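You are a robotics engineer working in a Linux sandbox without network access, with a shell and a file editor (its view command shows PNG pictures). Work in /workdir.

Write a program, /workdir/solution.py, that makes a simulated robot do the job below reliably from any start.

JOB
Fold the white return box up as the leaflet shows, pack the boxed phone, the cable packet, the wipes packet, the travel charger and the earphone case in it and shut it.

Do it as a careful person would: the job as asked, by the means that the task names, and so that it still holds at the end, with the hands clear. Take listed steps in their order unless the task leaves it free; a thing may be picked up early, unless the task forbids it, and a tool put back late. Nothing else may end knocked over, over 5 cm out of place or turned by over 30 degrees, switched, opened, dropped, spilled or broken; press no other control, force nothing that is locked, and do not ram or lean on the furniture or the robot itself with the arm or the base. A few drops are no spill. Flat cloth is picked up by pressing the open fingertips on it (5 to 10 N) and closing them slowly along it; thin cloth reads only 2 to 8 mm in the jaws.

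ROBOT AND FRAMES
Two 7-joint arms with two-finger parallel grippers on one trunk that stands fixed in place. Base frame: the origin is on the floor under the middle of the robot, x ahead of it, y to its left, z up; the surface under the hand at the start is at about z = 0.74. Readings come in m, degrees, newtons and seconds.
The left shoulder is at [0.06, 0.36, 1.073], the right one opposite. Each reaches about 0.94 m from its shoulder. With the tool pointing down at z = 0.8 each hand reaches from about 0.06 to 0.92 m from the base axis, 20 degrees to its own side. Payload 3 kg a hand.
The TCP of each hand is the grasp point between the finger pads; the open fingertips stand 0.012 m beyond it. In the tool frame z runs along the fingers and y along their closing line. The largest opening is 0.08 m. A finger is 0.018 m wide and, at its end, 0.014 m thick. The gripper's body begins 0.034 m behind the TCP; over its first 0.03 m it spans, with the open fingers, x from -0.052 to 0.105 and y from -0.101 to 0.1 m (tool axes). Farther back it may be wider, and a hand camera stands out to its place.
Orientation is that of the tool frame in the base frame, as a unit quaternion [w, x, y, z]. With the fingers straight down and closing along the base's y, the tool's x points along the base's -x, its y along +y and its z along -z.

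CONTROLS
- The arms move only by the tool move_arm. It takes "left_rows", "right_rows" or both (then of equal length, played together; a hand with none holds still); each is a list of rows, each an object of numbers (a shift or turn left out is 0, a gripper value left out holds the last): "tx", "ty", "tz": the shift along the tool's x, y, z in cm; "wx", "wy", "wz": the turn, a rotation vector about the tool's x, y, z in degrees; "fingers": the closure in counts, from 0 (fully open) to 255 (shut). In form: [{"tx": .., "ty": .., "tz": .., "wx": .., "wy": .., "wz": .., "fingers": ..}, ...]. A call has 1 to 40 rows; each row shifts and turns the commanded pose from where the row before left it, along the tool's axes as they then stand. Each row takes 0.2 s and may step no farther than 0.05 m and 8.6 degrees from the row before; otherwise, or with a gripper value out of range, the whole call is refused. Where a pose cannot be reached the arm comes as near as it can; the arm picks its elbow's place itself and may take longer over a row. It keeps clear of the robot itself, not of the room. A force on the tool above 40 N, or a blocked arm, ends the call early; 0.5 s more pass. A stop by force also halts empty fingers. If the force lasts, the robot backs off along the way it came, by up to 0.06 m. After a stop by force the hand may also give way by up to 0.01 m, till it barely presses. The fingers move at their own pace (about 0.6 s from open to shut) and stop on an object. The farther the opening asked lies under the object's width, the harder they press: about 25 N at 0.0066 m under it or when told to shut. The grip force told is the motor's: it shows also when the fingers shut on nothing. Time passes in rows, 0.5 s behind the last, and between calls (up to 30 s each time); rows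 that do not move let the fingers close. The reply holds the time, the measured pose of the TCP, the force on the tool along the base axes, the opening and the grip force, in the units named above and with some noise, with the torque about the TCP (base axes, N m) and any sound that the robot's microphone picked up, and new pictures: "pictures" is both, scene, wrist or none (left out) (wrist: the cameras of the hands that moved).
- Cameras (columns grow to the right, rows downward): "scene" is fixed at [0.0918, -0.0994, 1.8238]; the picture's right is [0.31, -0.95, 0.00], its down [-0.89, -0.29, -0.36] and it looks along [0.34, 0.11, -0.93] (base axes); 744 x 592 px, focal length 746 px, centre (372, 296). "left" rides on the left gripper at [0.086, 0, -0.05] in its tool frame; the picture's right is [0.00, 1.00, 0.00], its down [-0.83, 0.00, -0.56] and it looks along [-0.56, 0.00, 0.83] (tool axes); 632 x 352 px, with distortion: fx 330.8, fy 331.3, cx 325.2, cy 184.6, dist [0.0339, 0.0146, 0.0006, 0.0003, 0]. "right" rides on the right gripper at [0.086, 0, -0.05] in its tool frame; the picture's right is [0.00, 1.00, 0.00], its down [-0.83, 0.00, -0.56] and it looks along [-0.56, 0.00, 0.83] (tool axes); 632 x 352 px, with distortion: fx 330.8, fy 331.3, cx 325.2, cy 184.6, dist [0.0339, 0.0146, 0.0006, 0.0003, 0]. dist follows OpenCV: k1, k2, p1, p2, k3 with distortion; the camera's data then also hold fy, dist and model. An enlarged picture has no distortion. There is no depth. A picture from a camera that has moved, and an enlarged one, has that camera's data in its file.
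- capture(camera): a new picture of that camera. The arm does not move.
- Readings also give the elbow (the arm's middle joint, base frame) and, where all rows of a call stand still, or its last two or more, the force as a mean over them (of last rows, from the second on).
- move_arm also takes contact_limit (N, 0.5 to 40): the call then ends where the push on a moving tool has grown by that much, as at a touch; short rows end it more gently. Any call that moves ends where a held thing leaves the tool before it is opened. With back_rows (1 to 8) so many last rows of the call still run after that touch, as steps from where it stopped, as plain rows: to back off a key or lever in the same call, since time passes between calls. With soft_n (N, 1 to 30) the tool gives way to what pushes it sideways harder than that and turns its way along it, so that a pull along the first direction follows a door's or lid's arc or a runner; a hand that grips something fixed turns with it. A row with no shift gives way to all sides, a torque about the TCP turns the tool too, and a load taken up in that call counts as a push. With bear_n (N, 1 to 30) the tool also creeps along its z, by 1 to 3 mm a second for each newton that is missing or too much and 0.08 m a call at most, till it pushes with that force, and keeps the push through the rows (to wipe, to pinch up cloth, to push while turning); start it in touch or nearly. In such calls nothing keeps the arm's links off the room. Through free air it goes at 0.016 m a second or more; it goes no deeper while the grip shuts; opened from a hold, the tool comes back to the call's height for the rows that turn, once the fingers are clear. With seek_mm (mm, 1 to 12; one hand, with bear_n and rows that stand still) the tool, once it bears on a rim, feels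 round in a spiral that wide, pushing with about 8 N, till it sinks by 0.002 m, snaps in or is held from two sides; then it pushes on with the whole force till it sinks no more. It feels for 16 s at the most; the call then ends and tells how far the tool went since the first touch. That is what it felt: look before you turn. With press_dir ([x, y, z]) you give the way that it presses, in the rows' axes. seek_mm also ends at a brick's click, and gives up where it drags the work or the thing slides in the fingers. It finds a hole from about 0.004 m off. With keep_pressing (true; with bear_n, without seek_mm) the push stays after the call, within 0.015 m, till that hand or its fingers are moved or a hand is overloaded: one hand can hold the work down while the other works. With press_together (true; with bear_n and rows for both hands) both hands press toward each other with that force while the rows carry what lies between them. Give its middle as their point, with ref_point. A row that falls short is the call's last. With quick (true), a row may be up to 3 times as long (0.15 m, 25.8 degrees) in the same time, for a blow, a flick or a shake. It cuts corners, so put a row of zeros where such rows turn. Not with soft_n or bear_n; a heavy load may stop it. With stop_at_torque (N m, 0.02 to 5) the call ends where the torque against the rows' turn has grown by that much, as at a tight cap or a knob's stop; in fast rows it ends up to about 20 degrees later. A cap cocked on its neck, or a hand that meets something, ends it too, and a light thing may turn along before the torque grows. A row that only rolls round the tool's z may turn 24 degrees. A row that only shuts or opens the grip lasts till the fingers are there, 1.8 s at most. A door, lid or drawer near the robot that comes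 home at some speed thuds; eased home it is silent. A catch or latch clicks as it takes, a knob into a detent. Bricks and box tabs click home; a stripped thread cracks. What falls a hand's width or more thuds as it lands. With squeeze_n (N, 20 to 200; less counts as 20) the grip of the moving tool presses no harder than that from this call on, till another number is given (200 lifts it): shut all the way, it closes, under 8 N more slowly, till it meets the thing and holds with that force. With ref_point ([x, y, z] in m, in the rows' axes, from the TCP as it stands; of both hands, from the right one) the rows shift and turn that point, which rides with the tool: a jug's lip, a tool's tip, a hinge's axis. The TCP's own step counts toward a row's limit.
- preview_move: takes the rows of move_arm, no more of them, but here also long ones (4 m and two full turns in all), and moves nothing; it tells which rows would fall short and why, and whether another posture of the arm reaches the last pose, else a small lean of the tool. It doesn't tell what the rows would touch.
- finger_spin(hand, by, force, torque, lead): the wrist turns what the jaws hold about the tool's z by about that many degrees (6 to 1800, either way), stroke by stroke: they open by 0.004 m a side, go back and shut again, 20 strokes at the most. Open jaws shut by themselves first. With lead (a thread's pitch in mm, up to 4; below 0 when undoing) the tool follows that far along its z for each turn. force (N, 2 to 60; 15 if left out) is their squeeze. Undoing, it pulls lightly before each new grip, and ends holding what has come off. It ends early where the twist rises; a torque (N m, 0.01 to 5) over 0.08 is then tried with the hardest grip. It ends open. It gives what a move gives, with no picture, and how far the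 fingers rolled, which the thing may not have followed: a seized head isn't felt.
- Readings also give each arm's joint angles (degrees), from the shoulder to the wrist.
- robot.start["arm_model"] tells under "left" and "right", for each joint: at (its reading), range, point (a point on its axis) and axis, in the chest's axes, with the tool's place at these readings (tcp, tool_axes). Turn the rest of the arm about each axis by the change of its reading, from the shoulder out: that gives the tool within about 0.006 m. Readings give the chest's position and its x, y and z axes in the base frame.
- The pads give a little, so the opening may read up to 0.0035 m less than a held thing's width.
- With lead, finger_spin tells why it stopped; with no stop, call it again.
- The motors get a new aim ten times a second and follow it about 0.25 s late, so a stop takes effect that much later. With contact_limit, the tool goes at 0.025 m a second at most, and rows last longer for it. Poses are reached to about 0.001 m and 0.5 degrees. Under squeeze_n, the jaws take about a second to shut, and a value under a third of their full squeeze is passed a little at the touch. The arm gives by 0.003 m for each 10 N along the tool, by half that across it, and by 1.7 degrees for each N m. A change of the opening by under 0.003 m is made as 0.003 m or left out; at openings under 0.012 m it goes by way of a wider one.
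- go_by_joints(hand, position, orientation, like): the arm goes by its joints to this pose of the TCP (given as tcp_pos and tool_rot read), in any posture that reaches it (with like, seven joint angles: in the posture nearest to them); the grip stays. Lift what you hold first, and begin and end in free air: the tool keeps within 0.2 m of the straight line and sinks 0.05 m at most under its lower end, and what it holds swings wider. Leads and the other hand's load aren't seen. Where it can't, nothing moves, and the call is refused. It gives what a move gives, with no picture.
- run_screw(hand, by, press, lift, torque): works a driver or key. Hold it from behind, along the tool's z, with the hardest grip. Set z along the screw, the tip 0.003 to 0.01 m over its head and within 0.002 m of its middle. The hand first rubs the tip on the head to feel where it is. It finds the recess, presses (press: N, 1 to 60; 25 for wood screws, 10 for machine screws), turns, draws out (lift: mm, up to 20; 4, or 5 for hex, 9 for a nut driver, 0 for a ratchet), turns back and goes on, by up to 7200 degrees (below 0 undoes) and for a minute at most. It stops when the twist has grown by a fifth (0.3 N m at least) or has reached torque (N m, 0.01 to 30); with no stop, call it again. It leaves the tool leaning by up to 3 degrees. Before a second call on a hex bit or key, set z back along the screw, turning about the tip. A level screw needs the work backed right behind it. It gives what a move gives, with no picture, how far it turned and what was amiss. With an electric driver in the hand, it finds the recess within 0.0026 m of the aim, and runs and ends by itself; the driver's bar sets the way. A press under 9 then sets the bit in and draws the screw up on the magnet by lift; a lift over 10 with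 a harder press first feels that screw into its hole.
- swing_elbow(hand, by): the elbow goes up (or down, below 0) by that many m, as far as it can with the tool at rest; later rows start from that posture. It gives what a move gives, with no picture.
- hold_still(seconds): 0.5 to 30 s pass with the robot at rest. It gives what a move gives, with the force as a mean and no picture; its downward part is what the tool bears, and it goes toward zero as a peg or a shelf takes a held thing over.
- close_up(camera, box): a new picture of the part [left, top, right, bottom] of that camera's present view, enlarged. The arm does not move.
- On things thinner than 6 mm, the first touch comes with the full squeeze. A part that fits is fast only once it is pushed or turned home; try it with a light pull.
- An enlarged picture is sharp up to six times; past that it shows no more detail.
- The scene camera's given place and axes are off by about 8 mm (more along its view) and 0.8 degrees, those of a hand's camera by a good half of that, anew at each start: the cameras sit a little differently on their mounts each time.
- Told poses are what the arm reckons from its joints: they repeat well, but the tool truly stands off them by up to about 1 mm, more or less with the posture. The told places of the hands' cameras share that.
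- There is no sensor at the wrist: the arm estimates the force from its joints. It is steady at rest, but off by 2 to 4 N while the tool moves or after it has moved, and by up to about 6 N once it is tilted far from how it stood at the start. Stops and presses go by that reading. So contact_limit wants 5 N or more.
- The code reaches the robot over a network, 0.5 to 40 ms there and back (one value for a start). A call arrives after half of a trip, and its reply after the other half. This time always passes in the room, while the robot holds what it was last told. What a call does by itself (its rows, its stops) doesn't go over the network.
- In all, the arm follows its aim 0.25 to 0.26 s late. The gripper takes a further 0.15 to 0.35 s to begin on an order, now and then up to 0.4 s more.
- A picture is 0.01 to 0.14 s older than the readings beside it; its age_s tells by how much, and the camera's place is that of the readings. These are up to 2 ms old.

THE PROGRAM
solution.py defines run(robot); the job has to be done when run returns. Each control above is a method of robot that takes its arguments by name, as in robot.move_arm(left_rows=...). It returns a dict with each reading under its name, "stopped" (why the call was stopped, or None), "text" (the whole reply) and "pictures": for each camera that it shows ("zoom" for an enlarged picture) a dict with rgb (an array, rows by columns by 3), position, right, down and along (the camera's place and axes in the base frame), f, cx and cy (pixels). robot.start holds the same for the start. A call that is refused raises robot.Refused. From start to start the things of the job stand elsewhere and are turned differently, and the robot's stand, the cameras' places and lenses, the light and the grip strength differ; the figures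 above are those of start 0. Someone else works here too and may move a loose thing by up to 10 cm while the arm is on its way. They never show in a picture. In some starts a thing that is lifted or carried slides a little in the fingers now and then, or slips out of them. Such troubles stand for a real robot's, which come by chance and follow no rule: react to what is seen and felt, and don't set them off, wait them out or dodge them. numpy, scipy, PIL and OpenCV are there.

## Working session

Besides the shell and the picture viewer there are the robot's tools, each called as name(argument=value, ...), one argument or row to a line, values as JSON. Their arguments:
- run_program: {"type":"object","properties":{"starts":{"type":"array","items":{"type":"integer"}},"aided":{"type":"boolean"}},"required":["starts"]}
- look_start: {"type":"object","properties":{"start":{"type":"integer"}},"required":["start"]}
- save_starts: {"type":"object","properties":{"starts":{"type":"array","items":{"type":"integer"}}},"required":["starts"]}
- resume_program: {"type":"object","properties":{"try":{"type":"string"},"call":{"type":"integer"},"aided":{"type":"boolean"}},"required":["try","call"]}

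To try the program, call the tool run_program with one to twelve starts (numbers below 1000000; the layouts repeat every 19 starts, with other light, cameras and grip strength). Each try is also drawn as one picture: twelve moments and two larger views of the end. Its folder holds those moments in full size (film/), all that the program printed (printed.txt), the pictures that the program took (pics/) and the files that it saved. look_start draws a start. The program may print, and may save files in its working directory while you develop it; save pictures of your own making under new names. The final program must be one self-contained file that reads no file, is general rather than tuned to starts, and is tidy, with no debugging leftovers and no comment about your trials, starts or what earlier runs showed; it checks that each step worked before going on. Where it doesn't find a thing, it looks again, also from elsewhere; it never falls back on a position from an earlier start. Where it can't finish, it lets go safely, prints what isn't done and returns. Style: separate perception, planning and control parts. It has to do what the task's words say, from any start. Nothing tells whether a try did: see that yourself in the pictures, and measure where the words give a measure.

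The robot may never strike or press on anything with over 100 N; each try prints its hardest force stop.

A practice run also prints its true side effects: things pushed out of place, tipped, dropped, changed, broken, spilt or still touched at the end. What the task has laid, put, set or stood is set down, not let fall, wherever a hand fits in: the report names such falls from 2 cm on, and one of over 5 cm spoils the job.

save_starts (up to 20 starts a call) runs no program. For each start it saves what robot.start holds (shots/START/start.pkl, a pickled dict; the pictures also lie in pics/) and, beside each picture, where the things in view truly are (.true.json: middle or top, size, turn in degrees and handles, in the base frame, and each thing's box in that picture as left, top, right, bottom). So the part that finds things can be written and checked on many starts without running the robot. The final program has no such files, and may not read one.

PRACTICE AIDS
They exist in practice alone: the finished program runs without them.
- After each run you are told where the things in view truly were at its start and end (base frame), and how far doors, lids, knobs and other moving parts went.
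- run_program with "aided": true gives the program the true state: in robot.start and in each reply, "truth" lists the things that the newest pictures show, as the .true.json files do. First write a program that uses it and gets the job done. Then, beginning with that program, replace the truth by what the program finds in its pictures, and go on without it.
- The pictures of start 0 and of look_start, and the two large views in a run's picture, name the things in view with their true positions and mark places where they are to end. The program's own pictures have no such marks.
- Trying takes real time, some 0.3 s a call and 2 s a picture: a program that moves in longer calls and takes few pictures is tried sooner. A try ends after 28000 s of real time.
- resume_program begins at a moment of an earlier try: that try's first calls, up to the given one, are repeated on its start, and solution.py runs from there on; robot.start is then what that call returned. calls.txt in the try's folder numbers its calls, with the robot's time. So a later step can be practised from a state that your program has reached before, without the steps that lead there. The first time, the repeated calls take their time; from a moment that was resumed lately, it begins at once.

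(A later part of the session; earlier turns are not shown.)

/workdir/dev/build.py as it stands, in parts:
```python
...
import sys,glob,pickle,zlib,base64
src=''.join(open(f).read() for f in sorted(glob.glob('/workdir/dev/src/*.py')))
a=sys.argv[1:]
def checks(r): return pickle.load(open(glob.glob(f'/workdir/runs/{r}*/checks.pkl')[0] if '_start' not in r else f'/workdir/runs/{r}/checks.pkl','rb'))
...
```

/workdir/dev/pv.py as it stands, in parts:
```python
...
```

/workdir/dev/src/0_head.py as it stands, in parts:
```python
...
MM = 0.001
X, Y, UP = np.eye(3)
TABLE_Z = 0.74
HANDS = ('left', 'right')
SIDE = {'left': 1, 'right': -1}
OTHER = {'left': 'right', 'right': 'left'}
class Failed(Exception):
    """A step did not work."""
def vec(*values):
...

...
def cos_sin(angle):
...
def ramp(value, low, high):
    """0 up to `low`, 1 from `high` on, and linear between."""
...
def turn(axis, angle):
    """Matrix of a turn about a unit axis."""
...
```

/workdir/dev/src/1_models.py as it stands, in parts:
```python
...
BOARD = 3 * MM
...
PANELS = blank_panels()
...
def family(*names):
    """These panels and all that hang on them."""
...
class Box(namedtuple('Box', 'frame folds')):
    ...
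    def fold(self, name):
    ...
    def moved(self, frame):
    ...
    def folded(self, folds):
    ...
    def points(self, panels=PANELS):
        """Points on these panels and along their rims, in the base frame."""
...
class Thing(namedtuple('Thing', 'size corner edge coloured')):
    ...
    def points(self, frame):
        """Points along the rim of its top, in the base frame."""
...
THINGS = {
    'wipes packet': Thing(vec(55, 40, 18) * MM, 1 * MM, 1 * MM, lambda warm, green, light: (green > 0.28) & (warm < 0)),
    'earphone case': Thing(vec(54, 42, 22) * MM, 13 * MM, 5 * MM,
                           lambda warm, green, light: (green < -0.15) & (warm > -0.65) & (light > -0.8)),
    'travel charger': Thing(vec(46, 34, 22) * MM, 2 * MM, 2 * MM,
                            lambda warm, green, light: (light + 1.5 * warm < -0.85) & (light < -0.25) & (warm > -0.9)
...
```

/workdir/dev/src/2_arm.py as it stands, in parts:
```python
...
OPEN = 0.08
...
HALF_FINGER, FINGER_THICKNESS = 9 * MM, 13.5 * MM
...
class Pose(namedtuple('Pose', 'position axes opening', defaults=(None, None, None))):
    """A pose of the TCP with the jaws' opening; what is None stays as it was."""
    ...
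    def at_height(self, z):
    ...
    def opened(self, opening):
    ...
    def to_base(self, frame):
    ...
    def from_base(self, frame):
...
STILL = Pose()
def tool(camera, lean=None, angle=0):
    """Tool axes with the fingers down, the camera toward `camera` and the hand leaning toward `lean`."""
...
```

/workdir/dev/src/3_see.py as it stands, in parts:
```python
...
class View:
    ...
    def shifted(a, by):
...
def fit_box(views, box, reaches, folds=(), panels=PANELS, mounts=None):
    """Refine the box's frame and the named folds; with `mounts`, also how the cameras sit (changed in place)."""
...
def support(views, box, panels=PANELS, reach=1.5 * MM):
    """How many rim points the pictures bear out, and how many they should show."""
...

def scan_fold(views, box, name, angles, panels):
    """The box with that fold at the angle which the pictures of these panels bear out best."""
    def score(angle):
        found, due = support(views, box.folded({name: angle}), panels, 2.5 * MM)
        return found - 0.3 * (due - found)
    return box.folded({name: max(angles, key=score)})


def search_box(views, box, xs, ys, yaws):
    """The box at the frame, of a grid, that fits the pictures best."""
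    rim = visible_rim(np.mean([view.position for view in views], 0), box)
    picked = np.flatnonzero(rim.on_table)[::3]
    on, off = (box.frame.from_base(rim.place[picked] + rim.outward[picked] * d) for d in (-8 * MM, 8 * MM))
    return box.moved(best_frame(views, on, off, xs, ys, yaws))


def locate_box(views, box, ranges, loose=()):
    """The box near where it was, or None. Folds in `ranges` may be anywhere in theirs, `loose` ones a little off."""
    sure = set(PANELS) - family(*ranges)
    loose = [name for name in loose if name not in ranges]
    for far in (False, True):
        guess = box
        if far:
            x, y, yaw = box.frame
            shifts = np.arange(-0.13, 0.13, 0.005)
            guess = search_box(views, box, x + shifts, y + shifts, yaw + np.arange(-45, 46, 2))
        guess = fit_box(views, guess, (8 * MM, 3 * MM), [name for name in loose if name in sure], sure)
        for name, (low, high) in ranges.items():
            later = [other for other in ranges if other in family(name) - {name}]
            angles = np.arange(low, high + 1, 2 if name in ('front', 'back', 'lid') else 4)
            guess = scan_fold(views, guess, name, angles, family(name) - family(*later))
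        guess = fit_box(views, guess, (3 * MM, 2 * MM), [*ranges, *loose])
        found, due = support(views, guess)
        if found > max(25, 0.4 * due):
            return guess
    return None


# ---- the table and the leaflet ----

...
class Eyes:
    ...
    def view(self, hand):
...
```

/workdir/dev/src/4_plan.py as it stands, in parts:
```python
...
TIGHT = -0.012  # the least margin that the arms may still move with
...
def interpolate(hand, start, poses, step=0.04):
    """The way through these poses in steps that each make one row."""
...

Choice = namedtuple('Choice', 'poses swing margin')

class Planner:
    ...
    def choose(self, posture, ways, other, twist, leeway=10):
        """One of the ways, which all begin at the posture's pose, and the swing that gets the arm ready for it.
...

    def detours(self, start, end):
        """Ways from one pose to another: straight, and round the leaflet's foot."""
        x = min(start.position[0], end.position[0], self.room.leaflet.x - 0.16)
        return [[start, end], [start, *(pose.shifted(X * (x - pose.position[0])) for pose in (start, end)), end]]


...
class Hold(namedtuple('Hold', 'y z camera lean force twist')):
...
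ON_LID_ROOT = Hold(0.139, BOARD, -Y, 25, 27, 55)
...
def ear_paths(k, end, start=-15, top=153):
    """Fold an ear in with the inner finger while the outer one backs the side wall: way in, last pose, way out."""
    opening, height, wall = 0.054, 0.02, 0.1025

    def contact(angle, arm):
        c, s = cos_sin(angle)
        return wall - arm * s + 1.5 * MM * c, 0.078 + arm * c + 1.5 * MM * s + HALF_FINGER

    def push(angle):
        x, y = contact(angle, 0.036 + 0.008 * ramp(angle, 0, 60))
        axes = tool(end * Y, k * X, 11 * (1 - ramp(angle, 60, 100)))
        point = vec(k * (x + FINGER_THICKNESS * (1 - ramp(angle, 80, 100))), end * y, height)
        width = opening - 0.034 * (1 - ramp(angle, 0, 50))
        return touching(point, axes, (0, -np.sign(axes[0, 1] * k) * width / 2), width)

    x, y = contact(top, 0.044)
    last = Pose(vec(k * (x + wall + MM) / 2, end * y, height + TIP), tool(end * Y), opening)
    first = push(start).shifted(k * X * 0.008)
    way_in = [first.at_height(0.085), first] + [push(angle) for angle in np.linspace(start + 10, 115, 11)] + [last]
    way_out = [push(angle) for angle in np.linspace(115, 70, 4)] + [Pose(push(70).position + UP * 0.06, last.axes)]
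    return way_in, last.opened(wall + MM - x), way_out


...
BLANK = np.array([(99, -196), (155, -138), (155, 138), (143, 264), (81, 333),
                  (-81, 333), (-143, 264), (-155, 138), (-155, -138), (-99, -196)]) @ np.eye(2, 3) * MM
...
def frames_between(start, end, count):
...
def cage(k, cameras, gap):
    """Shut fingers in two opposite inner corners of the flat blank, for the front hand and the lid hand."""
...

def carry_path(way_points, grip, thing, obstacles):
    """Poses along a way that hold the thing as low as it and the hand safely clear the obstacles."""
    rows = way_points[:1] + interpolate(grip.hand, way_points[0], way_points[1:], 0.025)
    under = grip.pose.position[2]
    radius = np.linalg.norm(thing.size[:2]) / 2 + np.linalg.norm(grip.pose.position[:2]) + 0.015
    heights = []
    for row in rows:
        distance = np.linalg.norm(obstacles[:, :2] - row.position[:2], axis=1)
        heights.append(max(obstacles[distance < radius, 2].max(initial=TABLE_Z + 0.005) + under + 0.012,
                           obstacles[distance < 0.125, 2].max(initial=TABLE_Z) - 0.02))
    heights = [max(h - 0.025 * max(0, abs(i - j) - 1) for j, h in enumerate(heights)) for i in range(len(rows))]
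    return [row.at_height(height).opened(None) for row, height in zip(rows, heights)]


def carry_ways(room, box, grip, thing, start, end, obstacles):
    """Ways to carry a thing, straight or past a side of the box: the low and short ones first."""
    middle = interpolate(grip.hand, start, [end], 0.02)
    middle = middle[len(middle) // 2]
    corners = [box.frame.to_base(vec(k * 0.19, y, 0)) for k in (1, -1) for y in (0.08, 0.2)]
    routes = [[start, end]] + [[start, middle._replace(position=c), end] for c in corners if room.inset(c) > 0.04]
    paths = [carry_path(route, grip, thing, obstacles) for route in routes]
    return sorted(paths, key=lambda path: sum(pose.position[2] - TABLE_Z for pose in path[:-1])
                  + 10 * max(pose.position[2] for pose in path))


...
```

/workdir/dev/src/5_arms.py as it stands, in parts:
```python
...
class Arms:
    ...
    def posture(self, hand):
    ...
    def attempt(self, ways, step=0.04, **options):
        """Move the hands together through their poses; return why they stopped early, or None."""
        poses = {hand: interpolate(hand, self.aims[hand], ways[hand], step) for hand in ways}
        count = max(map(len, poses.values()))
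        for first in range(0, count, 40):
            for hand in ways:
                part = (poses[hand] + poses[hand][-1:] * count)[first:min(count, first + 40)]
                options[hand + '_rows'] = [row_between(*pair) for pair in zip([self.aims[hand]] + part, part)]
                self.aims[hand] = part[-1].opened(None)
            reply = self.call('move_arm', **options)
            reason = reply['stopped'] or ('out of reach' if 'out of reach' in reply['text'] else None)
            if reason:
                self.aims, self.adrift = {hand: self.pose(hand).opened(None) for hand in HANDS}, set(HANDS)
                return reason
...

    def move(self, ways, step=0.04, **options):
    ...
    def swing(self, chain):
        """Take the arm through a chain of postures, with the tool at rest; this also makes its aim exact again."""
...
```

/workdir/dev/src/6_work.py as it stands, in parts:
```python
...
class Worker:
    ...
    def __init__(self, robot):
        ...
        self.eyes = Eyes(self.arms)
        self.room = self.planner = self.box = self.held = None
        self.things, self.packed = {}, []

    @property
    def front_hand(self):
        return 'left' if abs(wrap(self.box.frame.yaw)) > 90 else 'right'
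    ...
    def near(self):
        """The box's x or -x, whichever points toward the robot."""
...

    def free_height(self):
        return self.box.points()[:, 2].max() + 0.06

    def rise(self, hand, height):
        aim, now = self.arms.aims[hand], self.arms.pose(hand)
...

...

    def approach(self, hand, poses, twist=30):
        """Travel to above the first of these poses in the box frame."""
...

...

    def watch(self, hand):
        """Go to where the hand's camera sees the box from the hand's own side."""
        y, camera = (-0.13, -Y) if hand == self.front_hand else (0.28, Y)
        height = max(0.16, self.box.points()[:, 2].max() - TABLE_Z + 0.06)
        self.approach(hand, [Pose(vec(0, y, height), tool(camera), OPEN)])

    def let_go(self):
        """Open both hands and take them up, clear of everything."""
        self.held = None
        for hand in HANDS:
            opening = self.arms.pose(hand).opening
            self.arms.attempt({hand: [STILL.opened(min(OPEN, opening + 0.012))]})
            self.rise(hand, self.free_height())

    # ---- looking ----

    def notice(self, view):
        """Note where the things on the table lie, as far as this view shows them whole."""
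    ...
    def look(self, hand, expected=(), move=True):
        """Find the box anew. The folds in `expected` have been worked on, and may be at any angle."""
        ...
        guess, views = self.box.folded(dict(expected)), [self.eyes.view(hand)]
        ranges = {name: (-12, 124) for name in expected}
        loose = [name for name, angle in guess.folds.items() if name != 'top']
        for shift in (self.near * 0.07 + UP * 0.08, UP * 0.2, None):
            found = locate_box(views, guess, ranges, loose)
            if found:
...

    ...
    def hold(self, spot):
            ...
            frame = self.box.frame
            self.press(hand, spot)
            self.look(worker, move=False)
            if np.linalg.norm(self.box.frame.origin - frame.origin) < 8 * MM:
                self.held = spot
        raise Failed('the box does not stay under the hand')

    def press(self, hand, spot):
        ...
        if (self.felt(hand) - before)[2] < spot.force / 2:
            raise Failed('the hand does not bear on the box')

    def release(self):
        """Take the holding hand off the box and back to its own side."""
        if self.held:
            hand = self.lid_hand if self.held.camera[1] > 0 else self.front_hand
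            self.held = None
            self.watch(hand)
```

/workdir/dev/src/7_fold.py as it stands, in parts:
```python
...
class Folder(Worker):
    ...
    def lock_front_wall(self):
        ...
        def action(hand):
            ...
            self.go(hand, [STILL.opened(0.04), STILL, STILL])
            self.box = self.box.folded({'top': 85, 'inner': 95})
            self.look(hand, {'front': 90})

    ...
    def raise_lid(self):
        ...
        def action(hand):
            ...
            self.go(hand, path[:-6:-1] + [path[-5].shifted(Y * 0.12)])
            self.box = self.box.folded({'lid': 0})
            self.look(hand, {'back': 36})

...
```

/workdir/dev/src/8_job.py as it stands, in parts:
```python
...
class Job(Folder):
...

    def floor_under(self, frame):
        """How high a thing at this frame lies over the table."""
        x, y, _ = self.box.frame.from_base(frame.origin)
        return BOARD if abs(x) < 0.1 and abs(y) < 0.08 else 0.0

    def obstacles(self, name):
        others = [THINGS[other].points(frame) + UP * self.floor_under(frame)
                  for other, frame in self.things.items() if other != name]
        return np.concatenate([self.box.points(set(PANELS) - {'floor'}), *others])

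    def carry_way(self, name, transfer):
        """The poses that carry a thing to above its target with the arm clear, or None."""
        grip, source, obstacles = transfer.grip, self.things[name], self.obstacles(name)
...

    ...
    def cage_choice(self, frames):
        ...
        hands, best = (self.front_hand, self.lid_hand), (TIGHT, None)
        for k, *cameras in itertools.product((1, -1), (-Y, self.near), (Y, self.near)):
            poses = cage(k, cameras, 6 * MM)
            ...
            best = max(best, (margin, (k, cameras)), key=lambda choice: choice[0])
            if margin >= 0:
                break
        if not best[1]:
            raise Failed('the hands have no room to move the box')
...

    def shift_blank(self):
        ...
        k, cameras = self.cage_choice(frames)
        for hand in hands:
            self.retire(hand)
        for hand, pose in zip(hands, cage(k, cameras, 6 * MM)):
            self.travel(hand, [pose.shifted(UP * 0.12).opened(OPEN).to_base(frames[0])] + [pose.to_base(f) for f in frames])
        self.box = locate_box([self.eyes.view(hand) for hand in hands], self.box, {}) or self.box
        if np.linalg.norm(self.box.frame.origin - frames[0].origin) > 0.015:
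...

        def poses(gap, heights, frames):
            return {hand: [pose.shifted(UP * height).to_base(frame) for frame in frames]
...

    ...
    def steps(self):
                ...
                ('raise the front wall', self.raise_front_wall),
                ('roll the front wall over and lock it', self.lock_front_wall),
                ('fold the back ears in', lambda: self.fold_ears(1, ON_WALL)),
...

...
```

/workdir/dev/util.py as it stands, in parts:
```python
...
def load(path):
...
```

View /workdir/pics/s.png

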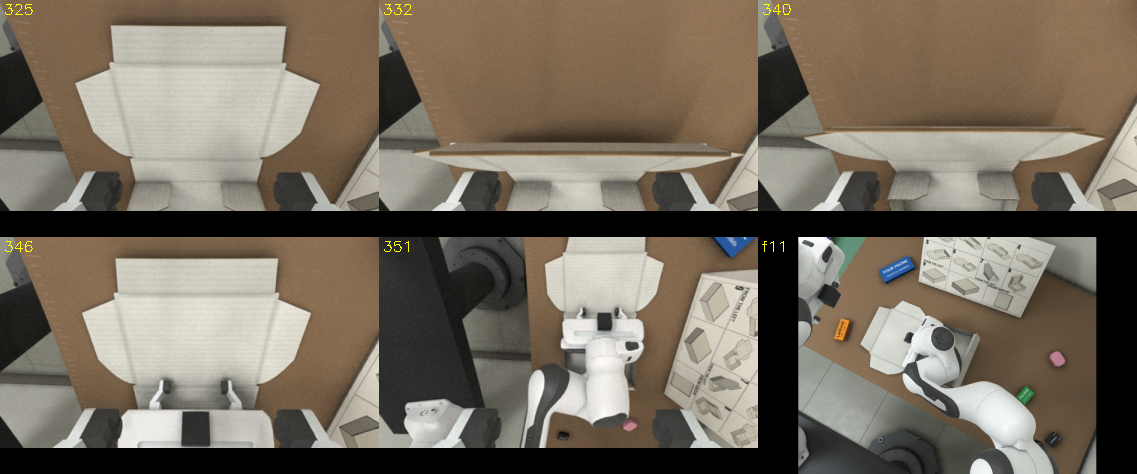

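```bash
cd /workdir; awk '($1>=91 && $1<=93)||($1>=123 && $1<=136)||($1>=171 && $1<=182)||($1>=200)' runs/051_start11/moves.txt | grep -v capture| cut -c1-150 | sed 's/move_arm //; s/fold_sides>//'; awk '$1>=199 && $1<=216' runs/051_start2/moves.txt | grep -v capture | cut -c1-150| sed 's/move_arm //; s/lock_front_wall//';  awk '$1>=234 && $1<=254' runs/051_start2/moves.txt | grep -v capture | cut -c1-150| sed 's/move_arm //; s/lock_front_wall//'
```

```text
91 t139.4 place_blank>shift_blank l [118.8 -153.6 73.0] F[1 1 0] w0.0 q[23 15 0 146 -1 19 -65] | r [-117.6 296.1 72.7] F[0 -1 1] w0.0 q[5 41 
92 t140.6 place_blank>shift_blank l [118.1 -153.3 20.7] F[1 -1 -0] w0.0 q[23 24 0 144 -2 12 -64] | r [-118.1 295.9 21.4] F[-1 -2 1] w0.0 q[5 
93 t142.1 place_blank>shift_blank l [118.3 -153.4 12.5] F[1 0 -0] w0.0 q[23 26 0 143 -2 11 -64] | r [-118.1 296.0 12.4] F[-0 -1 1] w0.0 q[5 4
123 t182.2 go_by_joints lift>hold>approach>travel>get_ready>swing r [-0.1 -2.5 90.2] F[1 -2 -1] w79.8 q[-16 56 52 107 -40 28 -39]  
125 t183.2 lift>hold>press r [-0.2 -3.1 60.2] F[2 -2 0] w79.8 q[-14 59 49 105 -40 26 -39]  
126 t185.3 lift>hold>press r [-0.2 -3.1 23.2] F[2 -2 -1] w79.8 q[-12 62 46 103 -42 23 -39]  
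127 t186.0 lift>hold>press r [-0.4 -3.2 18.5] F[1 -2 -0] w79.8 q[-11 63 45 103 -42 23 -39]  
128 t186.9 lift>hold>press r [-0.4 -3.1 17.8] F[4 -1 11] w79.6 q[-11 63 45 102 -42 23 -39]  
129 t188.1 lift>hold>press r [-0.4 -3.0 17.6] F[5 -1 25] w79.6 q[-11 63 45 102 -42 22 -40]  
131 t190.3 lift>approach>travel l [122.0 -64.8 90.4] F[1 0 -0] w79.8 q[1 20 28 138 -26 24 -40]  
132 t192.1 lift l [121.6 -64.9 34.3] F[-1 -0 1] w79.8 q[7 28 20 135 -35 19 -33]  
133 t193.4 lift l [121.6 -65.0 14.4] F[-0 -1 4] w79.6 q[9 32 18 134 -37 17 -31]  
134 t194.8 lift l [115.1 -64.5 13.8] F[8 -1 8] w80.0 q[8 32 19 132 -36 18 -33]  
135 t195.5 lift l [114.9 -64.4 13.8] F[16 -0 10] w80.0 q[8 32 19 132 -36 18 -33]  
136 t197.4 lift l [111.8 -64.9 26.0] F[1 1 1] w79.8 q[9 30 18 133 -37 17 -32] stopped in row 7 (right hand): the force on the tool
172 t240.4 bend>hold>release>watch>approach>travel>rise r [0.3 -2.4 89.5] F[-1 -4 -2] w79.8 q[-15 55 50 106 -36 27 -40]  
173 t242.8 bend>hold>release>watch>approach>travel r [0.0 280.0 159.7] F[1 -3 -0] w79.8 q[-45 29 58 124 -34 45 -54]  
174 t244.3 go_by_joints bend>hold>release>watch>approach>travel>get_ready>swing r [-0.5 279.9 159.9] F[-0 -1 -1] w79.8 q[-18 18 29 126 -14 
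175 t245.1 bend>hold>watch>approach>travel l [-0.6 -130.1 160.2] F[0 -1 0] w79.8 q[-10 23 30 118 -17 43 -60]  
176 t246.5 bend>hold>approach>travel r [-0.4 159.2 90.4] F[0 -1 -1] w79.8 q[-13 33 34 121 -8 26 -67]  
178 t247.6 bend>hold>press r [-0.3 159.6 60.1] F[1 -1 0] w79.8 q[-11 37 31 120 -10 23 -66]  
179 t249.7 bend>hold>press r [0.4 159.3 22.8] F[2 -1 2] w79.8 q[-9 42 28 119 -12 20 -66]  
180 t250.4 bend>hold>press r [0.3 159.2 18.6] F[1 -2 1] w79.8 q[-9 43 28 118 -12 19 -66]  
181 t251.3 bend>hold>press r [0.1 159.2 16.8] F[5 -0 15] w79.4 q[-8 43 28 118 -12 19 -65]  
182 t252.3 bend>hold>press r [0.1 159.2 16.6] F[6 -1 25] w79.4 q[-8 43 28 118 -12 19 -65]  
200 t286.1 fold_ears>approach>travel l [148.1 -120.9 113.9] F[1 1 0] w19.8 q[-1 9 24 150 -34 13 -36]  
201 t287.3 fold_ears l [147.3 -121.2 29.4] F[1 1 1] w19.8 q[12 25 6 142 -65 6 -9]  
202 t289.8 fold_ears l [100.8 -112.3 32.2] F[2 -1 1] w53.4 q[2 29 17 135 -48 15 -25] stopped in row 11 (right hand): the force on the tool pa
199 t294.8 >hold>release>watch>approach>travel>rise l [0.5 36.3 157.9] F[-0 -3 -2] w80.0 q[-28 42 58 120 -27 27 -44]  
200 t295.9 go_by_joints >hold>release>watch>approach>travel>get_ready>swing l [0.4 36.3 157.9] F[-2 -3 -2] w80.0 q[-20 35 51 120 -10 24
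201 t297.5 go_by_joints >hold>release>watch>approach>travel>get_ready>swing l [0.4 35.7 157.7] F[-2 -2 -1] w80.0 q[7 25 24 120 26 26 -8
202 t299.4 >hold>release>watch>approach>travel l [-0.0 280.1 159.7] F[-2 -2 -1] w80.0 q[3 11 7 133 -2 36 -74]  
203 t300.8 go_by_joints >hold>release>watch>approach>travel>get_ready>swing l [-0.0 280.4 160.0] F[-1 -2 -2] w80.0 q[-20 12 30 133 -10 
204 t302.3 >hold>watch>approach>travel r [-0.1 -129.7 160.4] F[0 -1 -0] w80.0 q[-9 22 32 120 -18 42 -60]  
205 t303.6 >hold>approach>travel l [0.1 158.9 157.8] F[-3 -2 -3] w80.0 q[-18 19 38 129 4 30 -71]  
207 t305.2 >hold>press l [-0.5 159.8 59.6] F[-2 -2 -1] w80.0 q[-11 33 30 128 -4 18 -68]  
208 t307.2 >hold>press l [-0.3 159.3 22.6] F[-2 -3 -0] w80.0 q[-8 38 26 126 -6 15 -67]  
209 t307.9 >hold>press l [-0.3 159.3 18.7] F[-2 -4 -2] w80.0 q[-8 38 26 126 -7 14 -67]  
210 t308.8 >hold>press l [-0.2 159.6 16.9] F[-6 -2 13] w80.0 q[-8 39 26 126 -7 14 -67]  
211 t309.7 >hold>press l [-0.2 159.6 16.8] F[-5 -2 22] w80.0 q[-8 39 26 126 -7 14 -67]  
213 t312.8 >approach>travel r [-0.6 -195.6 158.0] F[0 1 -0] w0.0 q[-1 18 16 124 -7 39 17]  
214 t314.0 go_by_joints >approach>travel>get_ready>swing r [-0.2 -195.5 158.4] F[0 1 1] w0.0 q[-15 20 30 124 -16 40 22]  
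215 t315.3  r [-0.2 -194.9 62.7] F[0 0 1] w0.0 q[-9 32 23 122 -24 30 28]  
216 t320.4  r [1.4 -70.1 68.0] F[-3 -2 6] w41.9 q[1 36 26 114 -25 34 38] stopped in row 23 (right hand): the force on the tool
234 t344.8 >approach>travel r [-0.1 -195.2 161.2] F[1 -0 -0] w0.0 q[1 17 15 124 -6 40 16]  
235 t345.9 go_by_joints >approach>travel>get_ready>swing r [0.3 -194.6 160.8] F[1 -1 0] w0.0 q[-14 20 30 123 -15 41 22]  
236 t347.2  r [0.5 -194.8 61.9] F[-0 0 0] w0.0 q[-8 32 23 122 -24 31 28]  
237 t353.8  r [1.0 -69.1 44.2] F[-8 10 30] w31.9 q[4 39 23 113 -26 32 40]  
238 t357.3 hold_still >wait l [0.1 159.3 16.6] F[-9 -3 24] w80.0 q[-9 39 26 126 -8 14 -67] | r [1.1 -79.5 31.5] F[1 -4 8] w9.2 q[4 40 2
239 t359.4  r [1.5 -77.5 31.7] F[0 3 -0] w15.3 q[4 40 22 113 -27 32 40]  
240 t361.3  r [0.9 -79.7 24.9] F[-0 -3 6] w9.4 q[5 41 21 113 -28 31 41]  
241 t362.4  r [1.0 -79.8 24.6] F[-6 -6 20] w9.1 q[5 41 21 113 -28 31 41]  
242 t364.0 hold_still >wait l [0.2 159.3 16.6] F[-8 -3 23] w80.0 q[-9 39 26 126 -8 14 -67] | r [1.1 -79.7 24.5] F[-6 -5 20] w9.4 q[5 41
243 t364.9  r [1.2 -79.7 24.4] F[-9 -7 27] w9.4 q[5 41 21 113 -28 31 41]  
244 t366.4 hold_still >wait l [0.2 159.3 16.6] F[-7 -3 23] w80.0 q[-9 39 26 126 -8 14 -67] | r [1.4 -79.8 23.9] F[-9 -7 26] w9.4 q[5 41
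245 t367.1  r [1.4 -79.8 23.7] F[-10 -7 28] w9.5 q[5 41 21 113 -28 31 41]  
246 t368.6 hold_still >wait l [0.2 159.3 16.6] F[-7 -3 23] w80.0 q[-9 39 26 126 -8 14 -67] | r [1.5 -79.8 23.6] F[-10 -7 28] w9.6 q[5 4
247 t369.3  r [1.5 -79.5 23.4] F[-12 -8 32] w10.0 q[5 41 20 112 -28 31 41]  
248 t370.9 hold_still >wait l [0.3 159.4 16.7] F[-6 -3 22] w80.0 q[-9 39 26 126 -8 14 -67] | r [1.7 -79.5 23.1] F[-11 -8 32] w10.0 q[5 
249 t371.6  r [1.7 -79.7 22.3] F[-9 -7 32] w10.0 q[5 41 20 112 -28 31 41]  
250 t373.1 hold_still >wait l [0.3 159.4 16.7] F[-7 -3 23] w80.0 q[-9 39 26 126 -8 14 -67] | r [1.8 -79.7 22.2] F[-8 -7 31] w10.0 q[5 4
251 t375.4  r [1.3 -80.0 22.7] F[0 -1 0] w39.5 q[5 41 20 113 -28 31 41]  
252 t376.8 >look>watch>approach>travel>rise r [0.9 -80.1 117.6] F[-1 0 -2] w39.5 q[1 30 26 115 -20 40 36]  
253 t379.7 >look>watch>approach>travel r [-0.2 -130.4 159.9] F[-0 0 1] w79.6 q[-22 27 46 119 -28 45 -53]  
254 t380.8 go_by_joints >look>watch>approach>travel>get_ready>swing r [-0.1 -130.1 160.4] F[0 0 1] w79.6 q[-9 23 32 120 -17 42 -60]  
```

```bash
cd /workdir; grep -n "def lift" -A26 dev/steps.py | cut -c1-220; grep -h "lift" runs/048_start8/log.txt runs/039_start8/log.txt 2>/dev/null | head -12 | cut -c1-200;  for s in 2 7; do grep "fold_sides>lift l\|fold_sides>lift r" runs/051_start$s/moves.txt | cut -c1-100 | sed 's/move_arm fold_sides>//'; done
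```

```text
50:    def lift(s,h,hinge,out,r,cam,top=52,leave=True,stay=1,lam1=12,N=18):
51-        pose=lambda d,z,lam=2.5:s.padpose(hinge,out,cam,d,z,lam)
52-        def pad():
53-            p,R=s.meas(h); q=p+R[:,2]*TIP+R[:,1]*np.sign(R[:,1]@out)*.04; return (q-hinge)@out,q[2]
54-        s.go(h,[(*pose(r+.007,max(.05,s.at(h)[0][2]-TIP)),.08),pose(r+.007,.02)])
55-        s.go(h,[pose(r+.007,z) for z in(.008,.003,0,-.0015)]); z0=pad()[1]; f0=s.B.T@s.b.force(h)@out
56-        d=-.0025; s.go(h,[pose(r+d,z0-k) for d,k in((.003,.001),(.001,.0015),(-.001,.002),(d,.0025))])
57-        for i in range(4):
58-            e=pad()[0]; f=s.B.T@s.b.force(h)@out-f0; pre=e-r-d
59-            print('  z0 %.1f edge %.1f z %.1f f0 %.1f f %.1f pre %.1f'%(z0*1000,(e-r)*1000,pad()[1]*1000,f0,f,pre*1000))
60-            k=np.clip(f/max(pre,.0005),1800,7000); more=(N-f)/k
61-            if f>.6*N: break
62-            d-=min(more,.003); s.go(h,[pose(r+d,z0-.0025)])
63-        pre=np.clip(pre+more,.002,.011); e=np.clip(e,r-.005,r+.004)
64-        def arc(t,k,low,lam=2.5):
65-            c,n=cs(t); return pose(e-r+(r-k)*c,z0+(r-k)*n-low,lam)
66-        T=[np.degrees(z/r) for z in(0,.004,.008,.013,.018)]; T+=list(np.linspace(T[-1],top,6)[1:])
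67-        s.go(h,[arc(t,pre*np.clip((55-t)/35,0,1),.0025+.004*min(t/45,1),2.5+lam1*np.clip((t-15)/45,0,1)) for t in T]+[(None,None)]*int(stay*5)); s.look('  top',h)
68-        s.go(h,[arc(t,-k,.006,2.5) for t,k in((top-12,0),(top/2,.003),(top/3,.007))]+([pose(r+.007,r*.5+.03,0)] if leave else [])); s.look('  rel',h)
69-    def over(s,h,hinge,out,r,cam,t0,t1,stay=5):
70-        def arc(t):
71-            c,n=cs(t); rho=r-.011
72-            return s.padpose(hinge,out,cam,*((r*c+.0015,r*n-.0095) if t<=90 else (rho*c+.0015*n,.0015+rho*n-.0015*c)),0)
73-        a=arc(t0); s.go(h,[(V(*a[0][:2],max(s.at(h)[0][2],r+.03))+out*.006,a[1],.08),(a[0]+out*.006,None)])
74-        s.go(h,[arc(t) for t in np.linspace(t0,t1,12)]); s.wait(stay); s.look('  over',h)
75-        s.go(h,[arc(t) for t in np.linspace(t1,60,5)]+[(arc(60)[0]+UP*.04,None)]); s.look('  rel',h)
76-    def ear(s,h,sx,sy,e1=153,stay=5,z=.020,xh=.1025):
79 t101.7 lift r [-122.0 -64.6 34.3] F[1 -1 2] w80.0 q[14 25 16 141 -31 15 -33] 
80 t103.1 lift r [-122.2 -65.0 14.3] F[1 -1 5] w80.0 q[16 28 13 140 -33 13 -31] 
81 t104.4 lift r [-114.8 -64.5 13.6] F[-7 -0 7] w80.0 q[14 29 14 138 -32 14 -33]
82 t105.1 lift r [-113.9 -64.1 13.8] F[-11 1 8] w80.0 q[14 29 14 138 -32 14 -33]
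83 t110.0 lift r [-122.0 -65.3 69.1] F[0 0 1] w80.0 q[7 20 24 142 -22 22 -41]  
88 t114.9 lift r [121.9 -65.0 35.1] F[-1 -2 1] w80.0 q[6 51 19 88 -20 46 -57]  
89 t116.2 lift r [121.6 -64.7 14.0] F[-0 -3 3] w80.0 q[7 54 18 88 -20 44 -57]  
90 t117.6 lift r [115.3 -64.8 13.8] F[9 0 1] w80.0 q[7 53 18 90 -21 43 -57]  
91 t118.3 lift r [114.6 -65.3 14.3] F[13 1 0] w80.1 q[7 52 18 90 -21 42 -56]  
92 t123.0 lift r [121.0 -64.7 69.0] F[0 -0 -0] w80.0 q[6 46 19 92 -20 45 -57]  
95 t127.6 lift l [122.2 -64.5 34.2] F[1 1 1] w80.1 q[8 26 20 140 -36 16 -30]  
96 t128.9 lift l [121.5 -65.2 14.0] F[0 -2 5] w80.1 q[10 29 17 138 -39 15 -29]  
97 t130.2 lift l [114.6 -64.9 13.8] F[10 -4 12] w80.1 q[9 30 18 137 -38 16 -30] 
98 t130.9 lift l [114.4 -64.9 13.8] F[14 -3 10] w80.1 q[9 30 18 137 -38 16 -30] 
99 t135.7 lift l [121.0 -65.9 67.7] F[-0 -1 -1] w80.1 q[1 21 28 141 -26 22 -40] 
104 t141.2 lift l [-122.9 -64.8 33.7] F[-0 1 -1] w80.1 q[4 53 23 87 -24 47 -56] 
105 t142.5 lift l [-122.5 -64.2 13.9] F[1 -1 4] w79.8 q[4 56 22 86 -25 46 -56]  
106 t143.8 lift l [-115.0 -64.7 14.0] F[-5 0 5] w79.8 q[4 54 22 88 -25 44 -55]  
107 t144.5 lift l [-113.7 -65.0 13.8] F[-10 2 2] w80.1 q[4 54 22 89 -25 44 -55] 
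108 t149.2 lift l [-121.3 -65.2 68.0] F[0 1 -1] w80.1 q[2 48 24 91 -26 46 -55]  
```

```bash
cd /workdir/dev
python3 - <<'E'
import re
def edit(f,*pairs):
    p='/workdir/dev/src/'+f; s=open(p).read()
    for a,b in pairs:
        assert s.count(a)==1,(f,a[:60],s.count(a)); s=s.replace(a,b)
    open(p,'w').write(s)
def between(f,a,b,new):
    p='/workdir/dev/src/'+f; s=open(p).read(); i=s.index(a); j=s.index(b,i) if b else len(s); open(p,'w').write(s[:i]+new+s[j:])
open('/workdir/dev/ed.py','w').write('''def edit(f,*pairs):
    p='/workdir/dev/src/'+f; s=open(p).read()
    for a,b in pairs:
        assert s.count(a)==1,(f,a[:60],s.count(a)); s=s.replace(a,b)
    open(p,'w').write(s)
def between(f,a,b,new):
    p='/workdir/dev/src/'+f; s=open(p).read(); i=s.index(a); j=s.index(b,i) if b else len(s); open(p,'w').write(s[:i]+new+s[j:])
''')
# --- ears
edit('4_plan.py',("""    def contact(angle, arm):
        c, s = cos_sin(angle)
        return wall - arm * s + 1.5 * MM * c, 0.078 + arm * c + 1.5 * MM * s + HALF_FINGER
""","""    def contact(angle):
        c, s = cos_sin(angle)
        arm = 0.051 - 0.007 * ramp(angle, 0, 100)  # sliding toward the hinge keeps the ear's foot off the board
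        return wall - arm * s + 1.5 * MM * c, 0.078 + arm * c + 1.5 * MM * s + HALF_FINGER
"""),("x, y = contact(angle, 0.036 + 0.008 * ramp(angle, 0, 60))","x, y = contact(angle)"),("contact(top, 0.044)","contact(top)"))
# --- perception of chained folds
between('3_see.py','def scan_fold(','def search_box(','''def scan_folds(views, box, names, panels):
    """The box with these folds at the angles which the pictures of these panels bear out best."""
    def score(guess):
        found, due = support(views, guess, panels, 2.5 * MM)
        return found - 0.3 * (due - found)

    angles = np.arange(-12, 125, 2 if names[0] in ('front', 'back') else 4) if len(names) == 1 else np.arange(-4, 97, 2)
    for spread in (13, 180) if len(names) > 1 else (180,):
        grid = itertools.product(*(angles[np.abs(angles - box.fold(name)) <= spread] for name in names))
        best = max((box.folded(dict(zip(names, values))) for values in grid), key=score)
        found, due = support(views, best, panels, 2.5 * MM)
        if found > max(20, 0.55 * due):
            break
    return best


''')
between('3_see.py','def locate_box(','# ---- the table','''def locate_box(views, box, unsure=()):
    """The box near where it was, or None. The `unsure` folds may be at any angle, the others a little off."""
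    sure = set(PANELS) - family(*unsure)
    loose = [name for name in box.folds if name not in (*unsure, 'top')]
    groups = [[name] for name in unsure if name not in ('back', 'lid')]
    if 'back' in unsure:
        groups.insert(0, ['back', 'lid'])
    for far in (False, True):
        guess = box
        if far:
            x, y, yaw = box.frame
            shifts = np.arange(-0.13, 0.13, 0.005)
            guess = search_box(views, box, x + shifts, y + shifts, yaw + np.arange(-45, 46, 2))
        guess = fit_box(views, guess, (8 * MM, 3 * MM), [name for name in loose if name in sure], sure)
        for i, names in enumerate(groups):
            guess = scan_folds(views, guess, names, family(*names) - family(*sum(groups[i + 1:], [])))
        guess = fit_box(views, guess, (3 * MM, 2 * MM), [*unsure, *loose])
        found, due = support(views, guess)
        if found > max(25, 0.4 * due):
            return guess
    return None


''')
# --- routes
between('4_plan.py','    def detours(','\n\n# =====','''    def hub(self, hand):
        """A pose on the hand's own side in which the arm has room to swing and the wrist to turn."""
        return Pose(vec(min(0.52, self.room.leaflet.x - 0.2), SIDE[hand] * 0.26, TABLE_Z + 0.17), tool(SIDE[hand] * Y))

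    def routes(self, hand, start, end, obstacles):
        """Ways for the empty hand: straight, round the leaflet's foot, and by the hub."""
        x, hub = min(start.position[0], end.position[0], self.room.leaflet.x - 0.16), self.hub(hand).position
        detours = [[], [pose.shifted(X * (x - pose.position[0])) for pose in (start, end)],
                   [pose._replace(position=hub) for pose in (start, end)]]
        return [[start, *skim(hand, [start, *detour, end], obstacles), end] for detour in detours]
''')
edit('4_plan.py',("Choice = namedtuple(",'''def clear_height(place, obstacles, radius=0.15, under=0.055):
    """How high the TCP must be at a place for the hand, and all that hangs `under` it within `radius`, to be clear."""
    distance = np.linalg.norm(obstacles[:, :2] - place[:2], axis=1)
    return max(obstacles[distance < radius, 2].max(initial=TABLE_Z + 0.005) + under,
               obstacles[distance < 0.125, 2].max(initial=TABLE_Z) - 0.02)


def skim(hand, way_points, obstacles, step=0.04, **load):
    """Poses along a way, raised where they would not be clear of the obstacles."""
    rows = way_points[:1] + interpolate(hand, way_points[0], way_points[1:], step)
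    heights = [max(row.position[2], clear_height(row.position, obstacles, **load)) for row in rows]
    heights = [max(h - step * max(0, abs(i - j) - 1) for j, h in enumerate(heights)) for i in range(len(rows))]
    return [row.at_height(height).opened(None) for row, height in zip(rows, heights)]


Choice = namedtuple('''))
between('4_plan.py','def carry_path(','def carry_ways(','''def carry_path(way_points, grip, thing, obstacles):
    """Poses along a way that hold the thing as low as it and the hand safely clear the obstacles."""
    radius = np.linalg.norm(thing.size[:2]) / 2 + np.linalg.norm(grip.pose.position[:2]) + 0.015
    return skim(grip.hand, [pose.at_height(TABLE_Z) for pose in way_points], obstacles, 0.025,
                radius=radius, under=grip.pose.position[2] + 0.012)


''')
# --- worker
between('6_work.py','    def free_height(','    def rise(','''    def floor_under(self, frame):
        """How high a thing at this frame lies over the table."""
        x, y, _ = self.box.frame.from_base(frame.origin)
        return BOARD if abs(x) < 0.1 and abs(y) < 0.08 else 0.0

    def obstacles(self, apart=None):
        """Points on the box and on the things, but for one."""
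        things = [THINGS[name].points(frame) + UP * self.floor_under(frame)
                  for name, frame in self.things.items() if name != apart]
        return np.concatenate([self.box.points(set(PANELS) - {'floor'}), *things])

''')
between('6_work.py','    def rise(','    def approach(','''    def rise(self, hand):
        """Take the hand straight up until it is clear of what is near."""
        aim, now = self.arms.aims[hand], self.arms.pose(hand)
        height = clear_height(now.position, self.obstacles())
        if aim.position[2] < height - 5 * MM:
            self.arms.move({hand: [Pose(now.position + UP * 2 * MM), Pose(now.position).at_height(height)]})

    def get_ready(self, hand, ways, twist, leeway=10, least=TIGHT):
        """Swing the elbow so that the arm stays clear along one of these ways; return that way, or None."""
        choice = self.planner.choose(self.arms.posture(hand), ways, self.arms.posture(OTHER[hand]), twist, leeway)
        if choice.margin < least:
            return None
        self.arms.swing(choice.swing)
        return choice.poses

    def fly(self, hand, poses, twist, least):
        """Go to the first of these poses, in a posture that suits them all if it can be had; tell whether it went."""
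        routes = self.planner.routes(hand, self.arms.aims[hand], poses[0], self.obstacles())
        for onward, margin in ((poses[1:], 0), ([], least)):
            way = self.get_ready(hand, [route + onward for route in routes], min(twist, 25), 25, margin)
            if way:
                self.arms.move({hand: way[1:len(way) - len(onward)]})
                return True
        return False

    def travel(self, hand, poses, twist=0):
        """Go through free air to above the first of these poses, and into a posture that suits them all."""
        above = poses[0].at_height(max(clear_height(poses[0].position, self.obstacles()), poses[0].position[2]))
        self.rise(hand)
        for least in (-2 * MM, TIGHT):
            if self.fly(hand, [above, *poses], twist, least) and self.get_ready(hand, [[above, *poses]], twist, least=least):
                return
            if least > TIGHT:
                self.fly(hand, [self.planner.hub(hand)], 0, TIGHT)
        raise Failed('the %s arm has no room there' % hand)

''')
between('6_work.py','    def watch(','    # ---- looking','''    def watch(self, hand):
        """Go to where the hand's camera sees the box from the hand's own side, or a raised lid from the near side."""
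        place, camera = (vec(0, -0.13, 0), -Y) if hand == self.front_hand else (vec(0, 0.28, 0), Y)
        if hand == self.lid_hand and self.box.fold('back') + self.box.fold('tip') > 8 and self.held is not ON_LID_ROOT:
            place, camera = vec(0, 0.17, 0) + 0.05 * self.near, self.near
        height = max(0.16, self.box.points()[:, 2].max() - TABLE_Z + 0.06)
        self.approach(hand, [Pose(place + UP * height, tool(camera), OPEN)])

    def let_go(self):
        """Open both hands and take them up, clear of everything."""
        self.forget_hold()
        for hand in HANDS:
            opening = self.arms.pose(hand).opening
            self.arms.attempt({hand: [STILL.opened(min(OPEN, opening + 0.012))]})
            self.rise(hand)

''')
edit('6_work.py',("""        ranges = {name: (-12, 124) for name in expected}
        loose = [name for name, angle in guess.folds.items() if name != 'top']
""","""        springy = ['back', 'lid'] * ('back' in guess.folds and not guess.fold('tip'))
        unsure = list(dict.fromkeys([*expected, *springy]))
"""),("locate_box(views, guess, ranges, loose)","locate_box(views, guess, unsure)"),
("""            self.press(hand, spot)
            self.look(worker, move=False)
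            if np.linalg.norm(self.box.frame.origin - frame.origin) < 8 * MM:
                self.held = spot
""","""            self.press(hand, spot)
            self.look(worker, move=False)
            if np.linalg.norm(self.box.frame.origin - frame.origin) > 8 * MM:
                self.let_go()
"""),
("""            raise Failed('the hand does not bear on the box')
""","""            raise Failed('the hand does not bear on the box')
        self.held = spot
        if spot is ON_LID_ROOT and 'back' in self.box.folds:
            self.box = self.box.folded({'tip': self.box.fold('back') + 1, 'back': 0, 'lid': 1})

    def forget_hold(self):
        """Once the hand is off, a tray that has reared up drops back and raises the lid instead."""
        self.held = None
        if self.box.fold('tip'):
            self.box = self.box.folded({'back': self.box.fold('tip'), 'lid': 8, 'tip': 0})
"""),
("""            self.held = None
            self.watch(hand)
""","""            lid_was_down = self.box.fold('tip')
            self.forget_hold()
            if lid_was_down:
                self.watch(self.lid_hand)
            self.watch(hand)
"""))
edit('7_fold.py',("self.box = self.box.folded({'top': 85, 'inner': 95})\n            self.look(hand, {'front': 90})",
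"self.box = self.box.folded({'top': 82, 'inner': 98, ('side', 1): 88, ('side', -1): 88})\n            self.look(hand, {'front': 90})"),
("""            self.box = self.box.folded({'lid': 0})
            self.look(hand, {'back': 36})""","""            self.box = self.box.folded({'back': 24, 'lid': 10})
            self.look(hand)"""))
# --- job
between('8_job.py','    def floor_under(','    def carry_way(','')
edit('8_job.py',("locate_box([self.eyes.view(hand) for hand in hands], self.box, {})","locate_box([self.eyes.view(hand) for hand in hands], self.box)"),
("""        for k, *cameras in itertools.product((1, -1), (-Y, self.near), (Y, self.near)):""",
"""        pushing = 1 if frames[0].from_base(frames[-1].to_base(0.281 * Y))[0] > 0 else -1
        for k, *cameras in itertools.product((pushing, -pushing), (-Y, self.near), (Y, self.near)):"""),
("            if margin >= 0:\n                break\n        if not best[1]","            if margin >= 0:\n                break\n        if not best[1]"))
between('8_job.py','        def poses(gap, heights','        for hand in hands:\n            self.watch','''        def slide(gap, height, frames, step):
            self.arms.move({hand: [pose.shifted(UP * height).to_base(frame) for frame in frames]
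                            for hand, pose in zip(hands, cage(k, cameras, gap))}, step)

        for gap, height, step in ((6, 60, 15), (6, 5, 15), (6, 0, 1.5), (0, 0, 2)):
            slide(gap * MM, height * MM, [self.box.frame], step * MM)
        reach = np.abs(target.to_base(BLANK) - self.box.frame.to_base(BLANK)).max()
        slide(0, 0, frames_between(self.box.frame, target, 3 + int(reach / 0.008)), 0.01)
        self.box = self.box.moved(target)
        slide(4 * MM, 0, [target], 0.01)
        slide(4 * MM, 0.1, [target], 0.04)
''')
E
grep -n "free_height\|detours" src/*.py; python3 - <<'E'
import pickle
for s in (2,7,10,11):
    c=pickle.load(open(f'/workdir/runs/051_start{s}/checks.pkl','rb')); pickle.dump(c[-1]['room'],open(f'/workdir/shots/room_{s}.pkl','wb'))
E
ls ../shots/*.pkl
```

```text
src/4_plan.py:111:    def detours(self, start, end):
src/6_work.py:59:    def free_height(self):
src/6_work.py:77:        height = max(self.free_height(), TABLE_Z + 0.09)
src/6_work.py:80:        ways = self.planner.detours(self.arms.aims[hand], above)
src/6_work.py:104:            self.rise(hand, self.free_height())
../shots/room_10.pkl
../shots/room_11.pkl
../shots/room_2.pkl
../shots/room_7.pkl  File "<stdin>", line 186
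    ""","""            raise Failed('the hand does not bear on the box')
        ^^^^^^^^^^^^^^^^^^^^^^^^^^^^^^^^^^^^^^^^^^^^^^^^^^^^^^^^^^^^^^^^
SyntaxError: invalid syntax. Perhaps you forgot a comma?
```

```bash
ls -t /tmp/bash_jobs.$UID | head -3; d=/tmp/bash_jobs.$UID/$(ls -t /tmp/bash_jobs.$UID | sed -n 2p); ls -la $d; grep -rl "forget_hold" /tmp 2>/dev/null | head
```

```text
2e97aa031712
total 12
drwx------ 3 agent agent 4096 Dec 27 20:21 .
drwxrwxrwt 6 root  root  4096 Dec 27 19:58 ..
drwx------ 2 agent agent 4096 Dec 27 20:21 2e97aa031712
```

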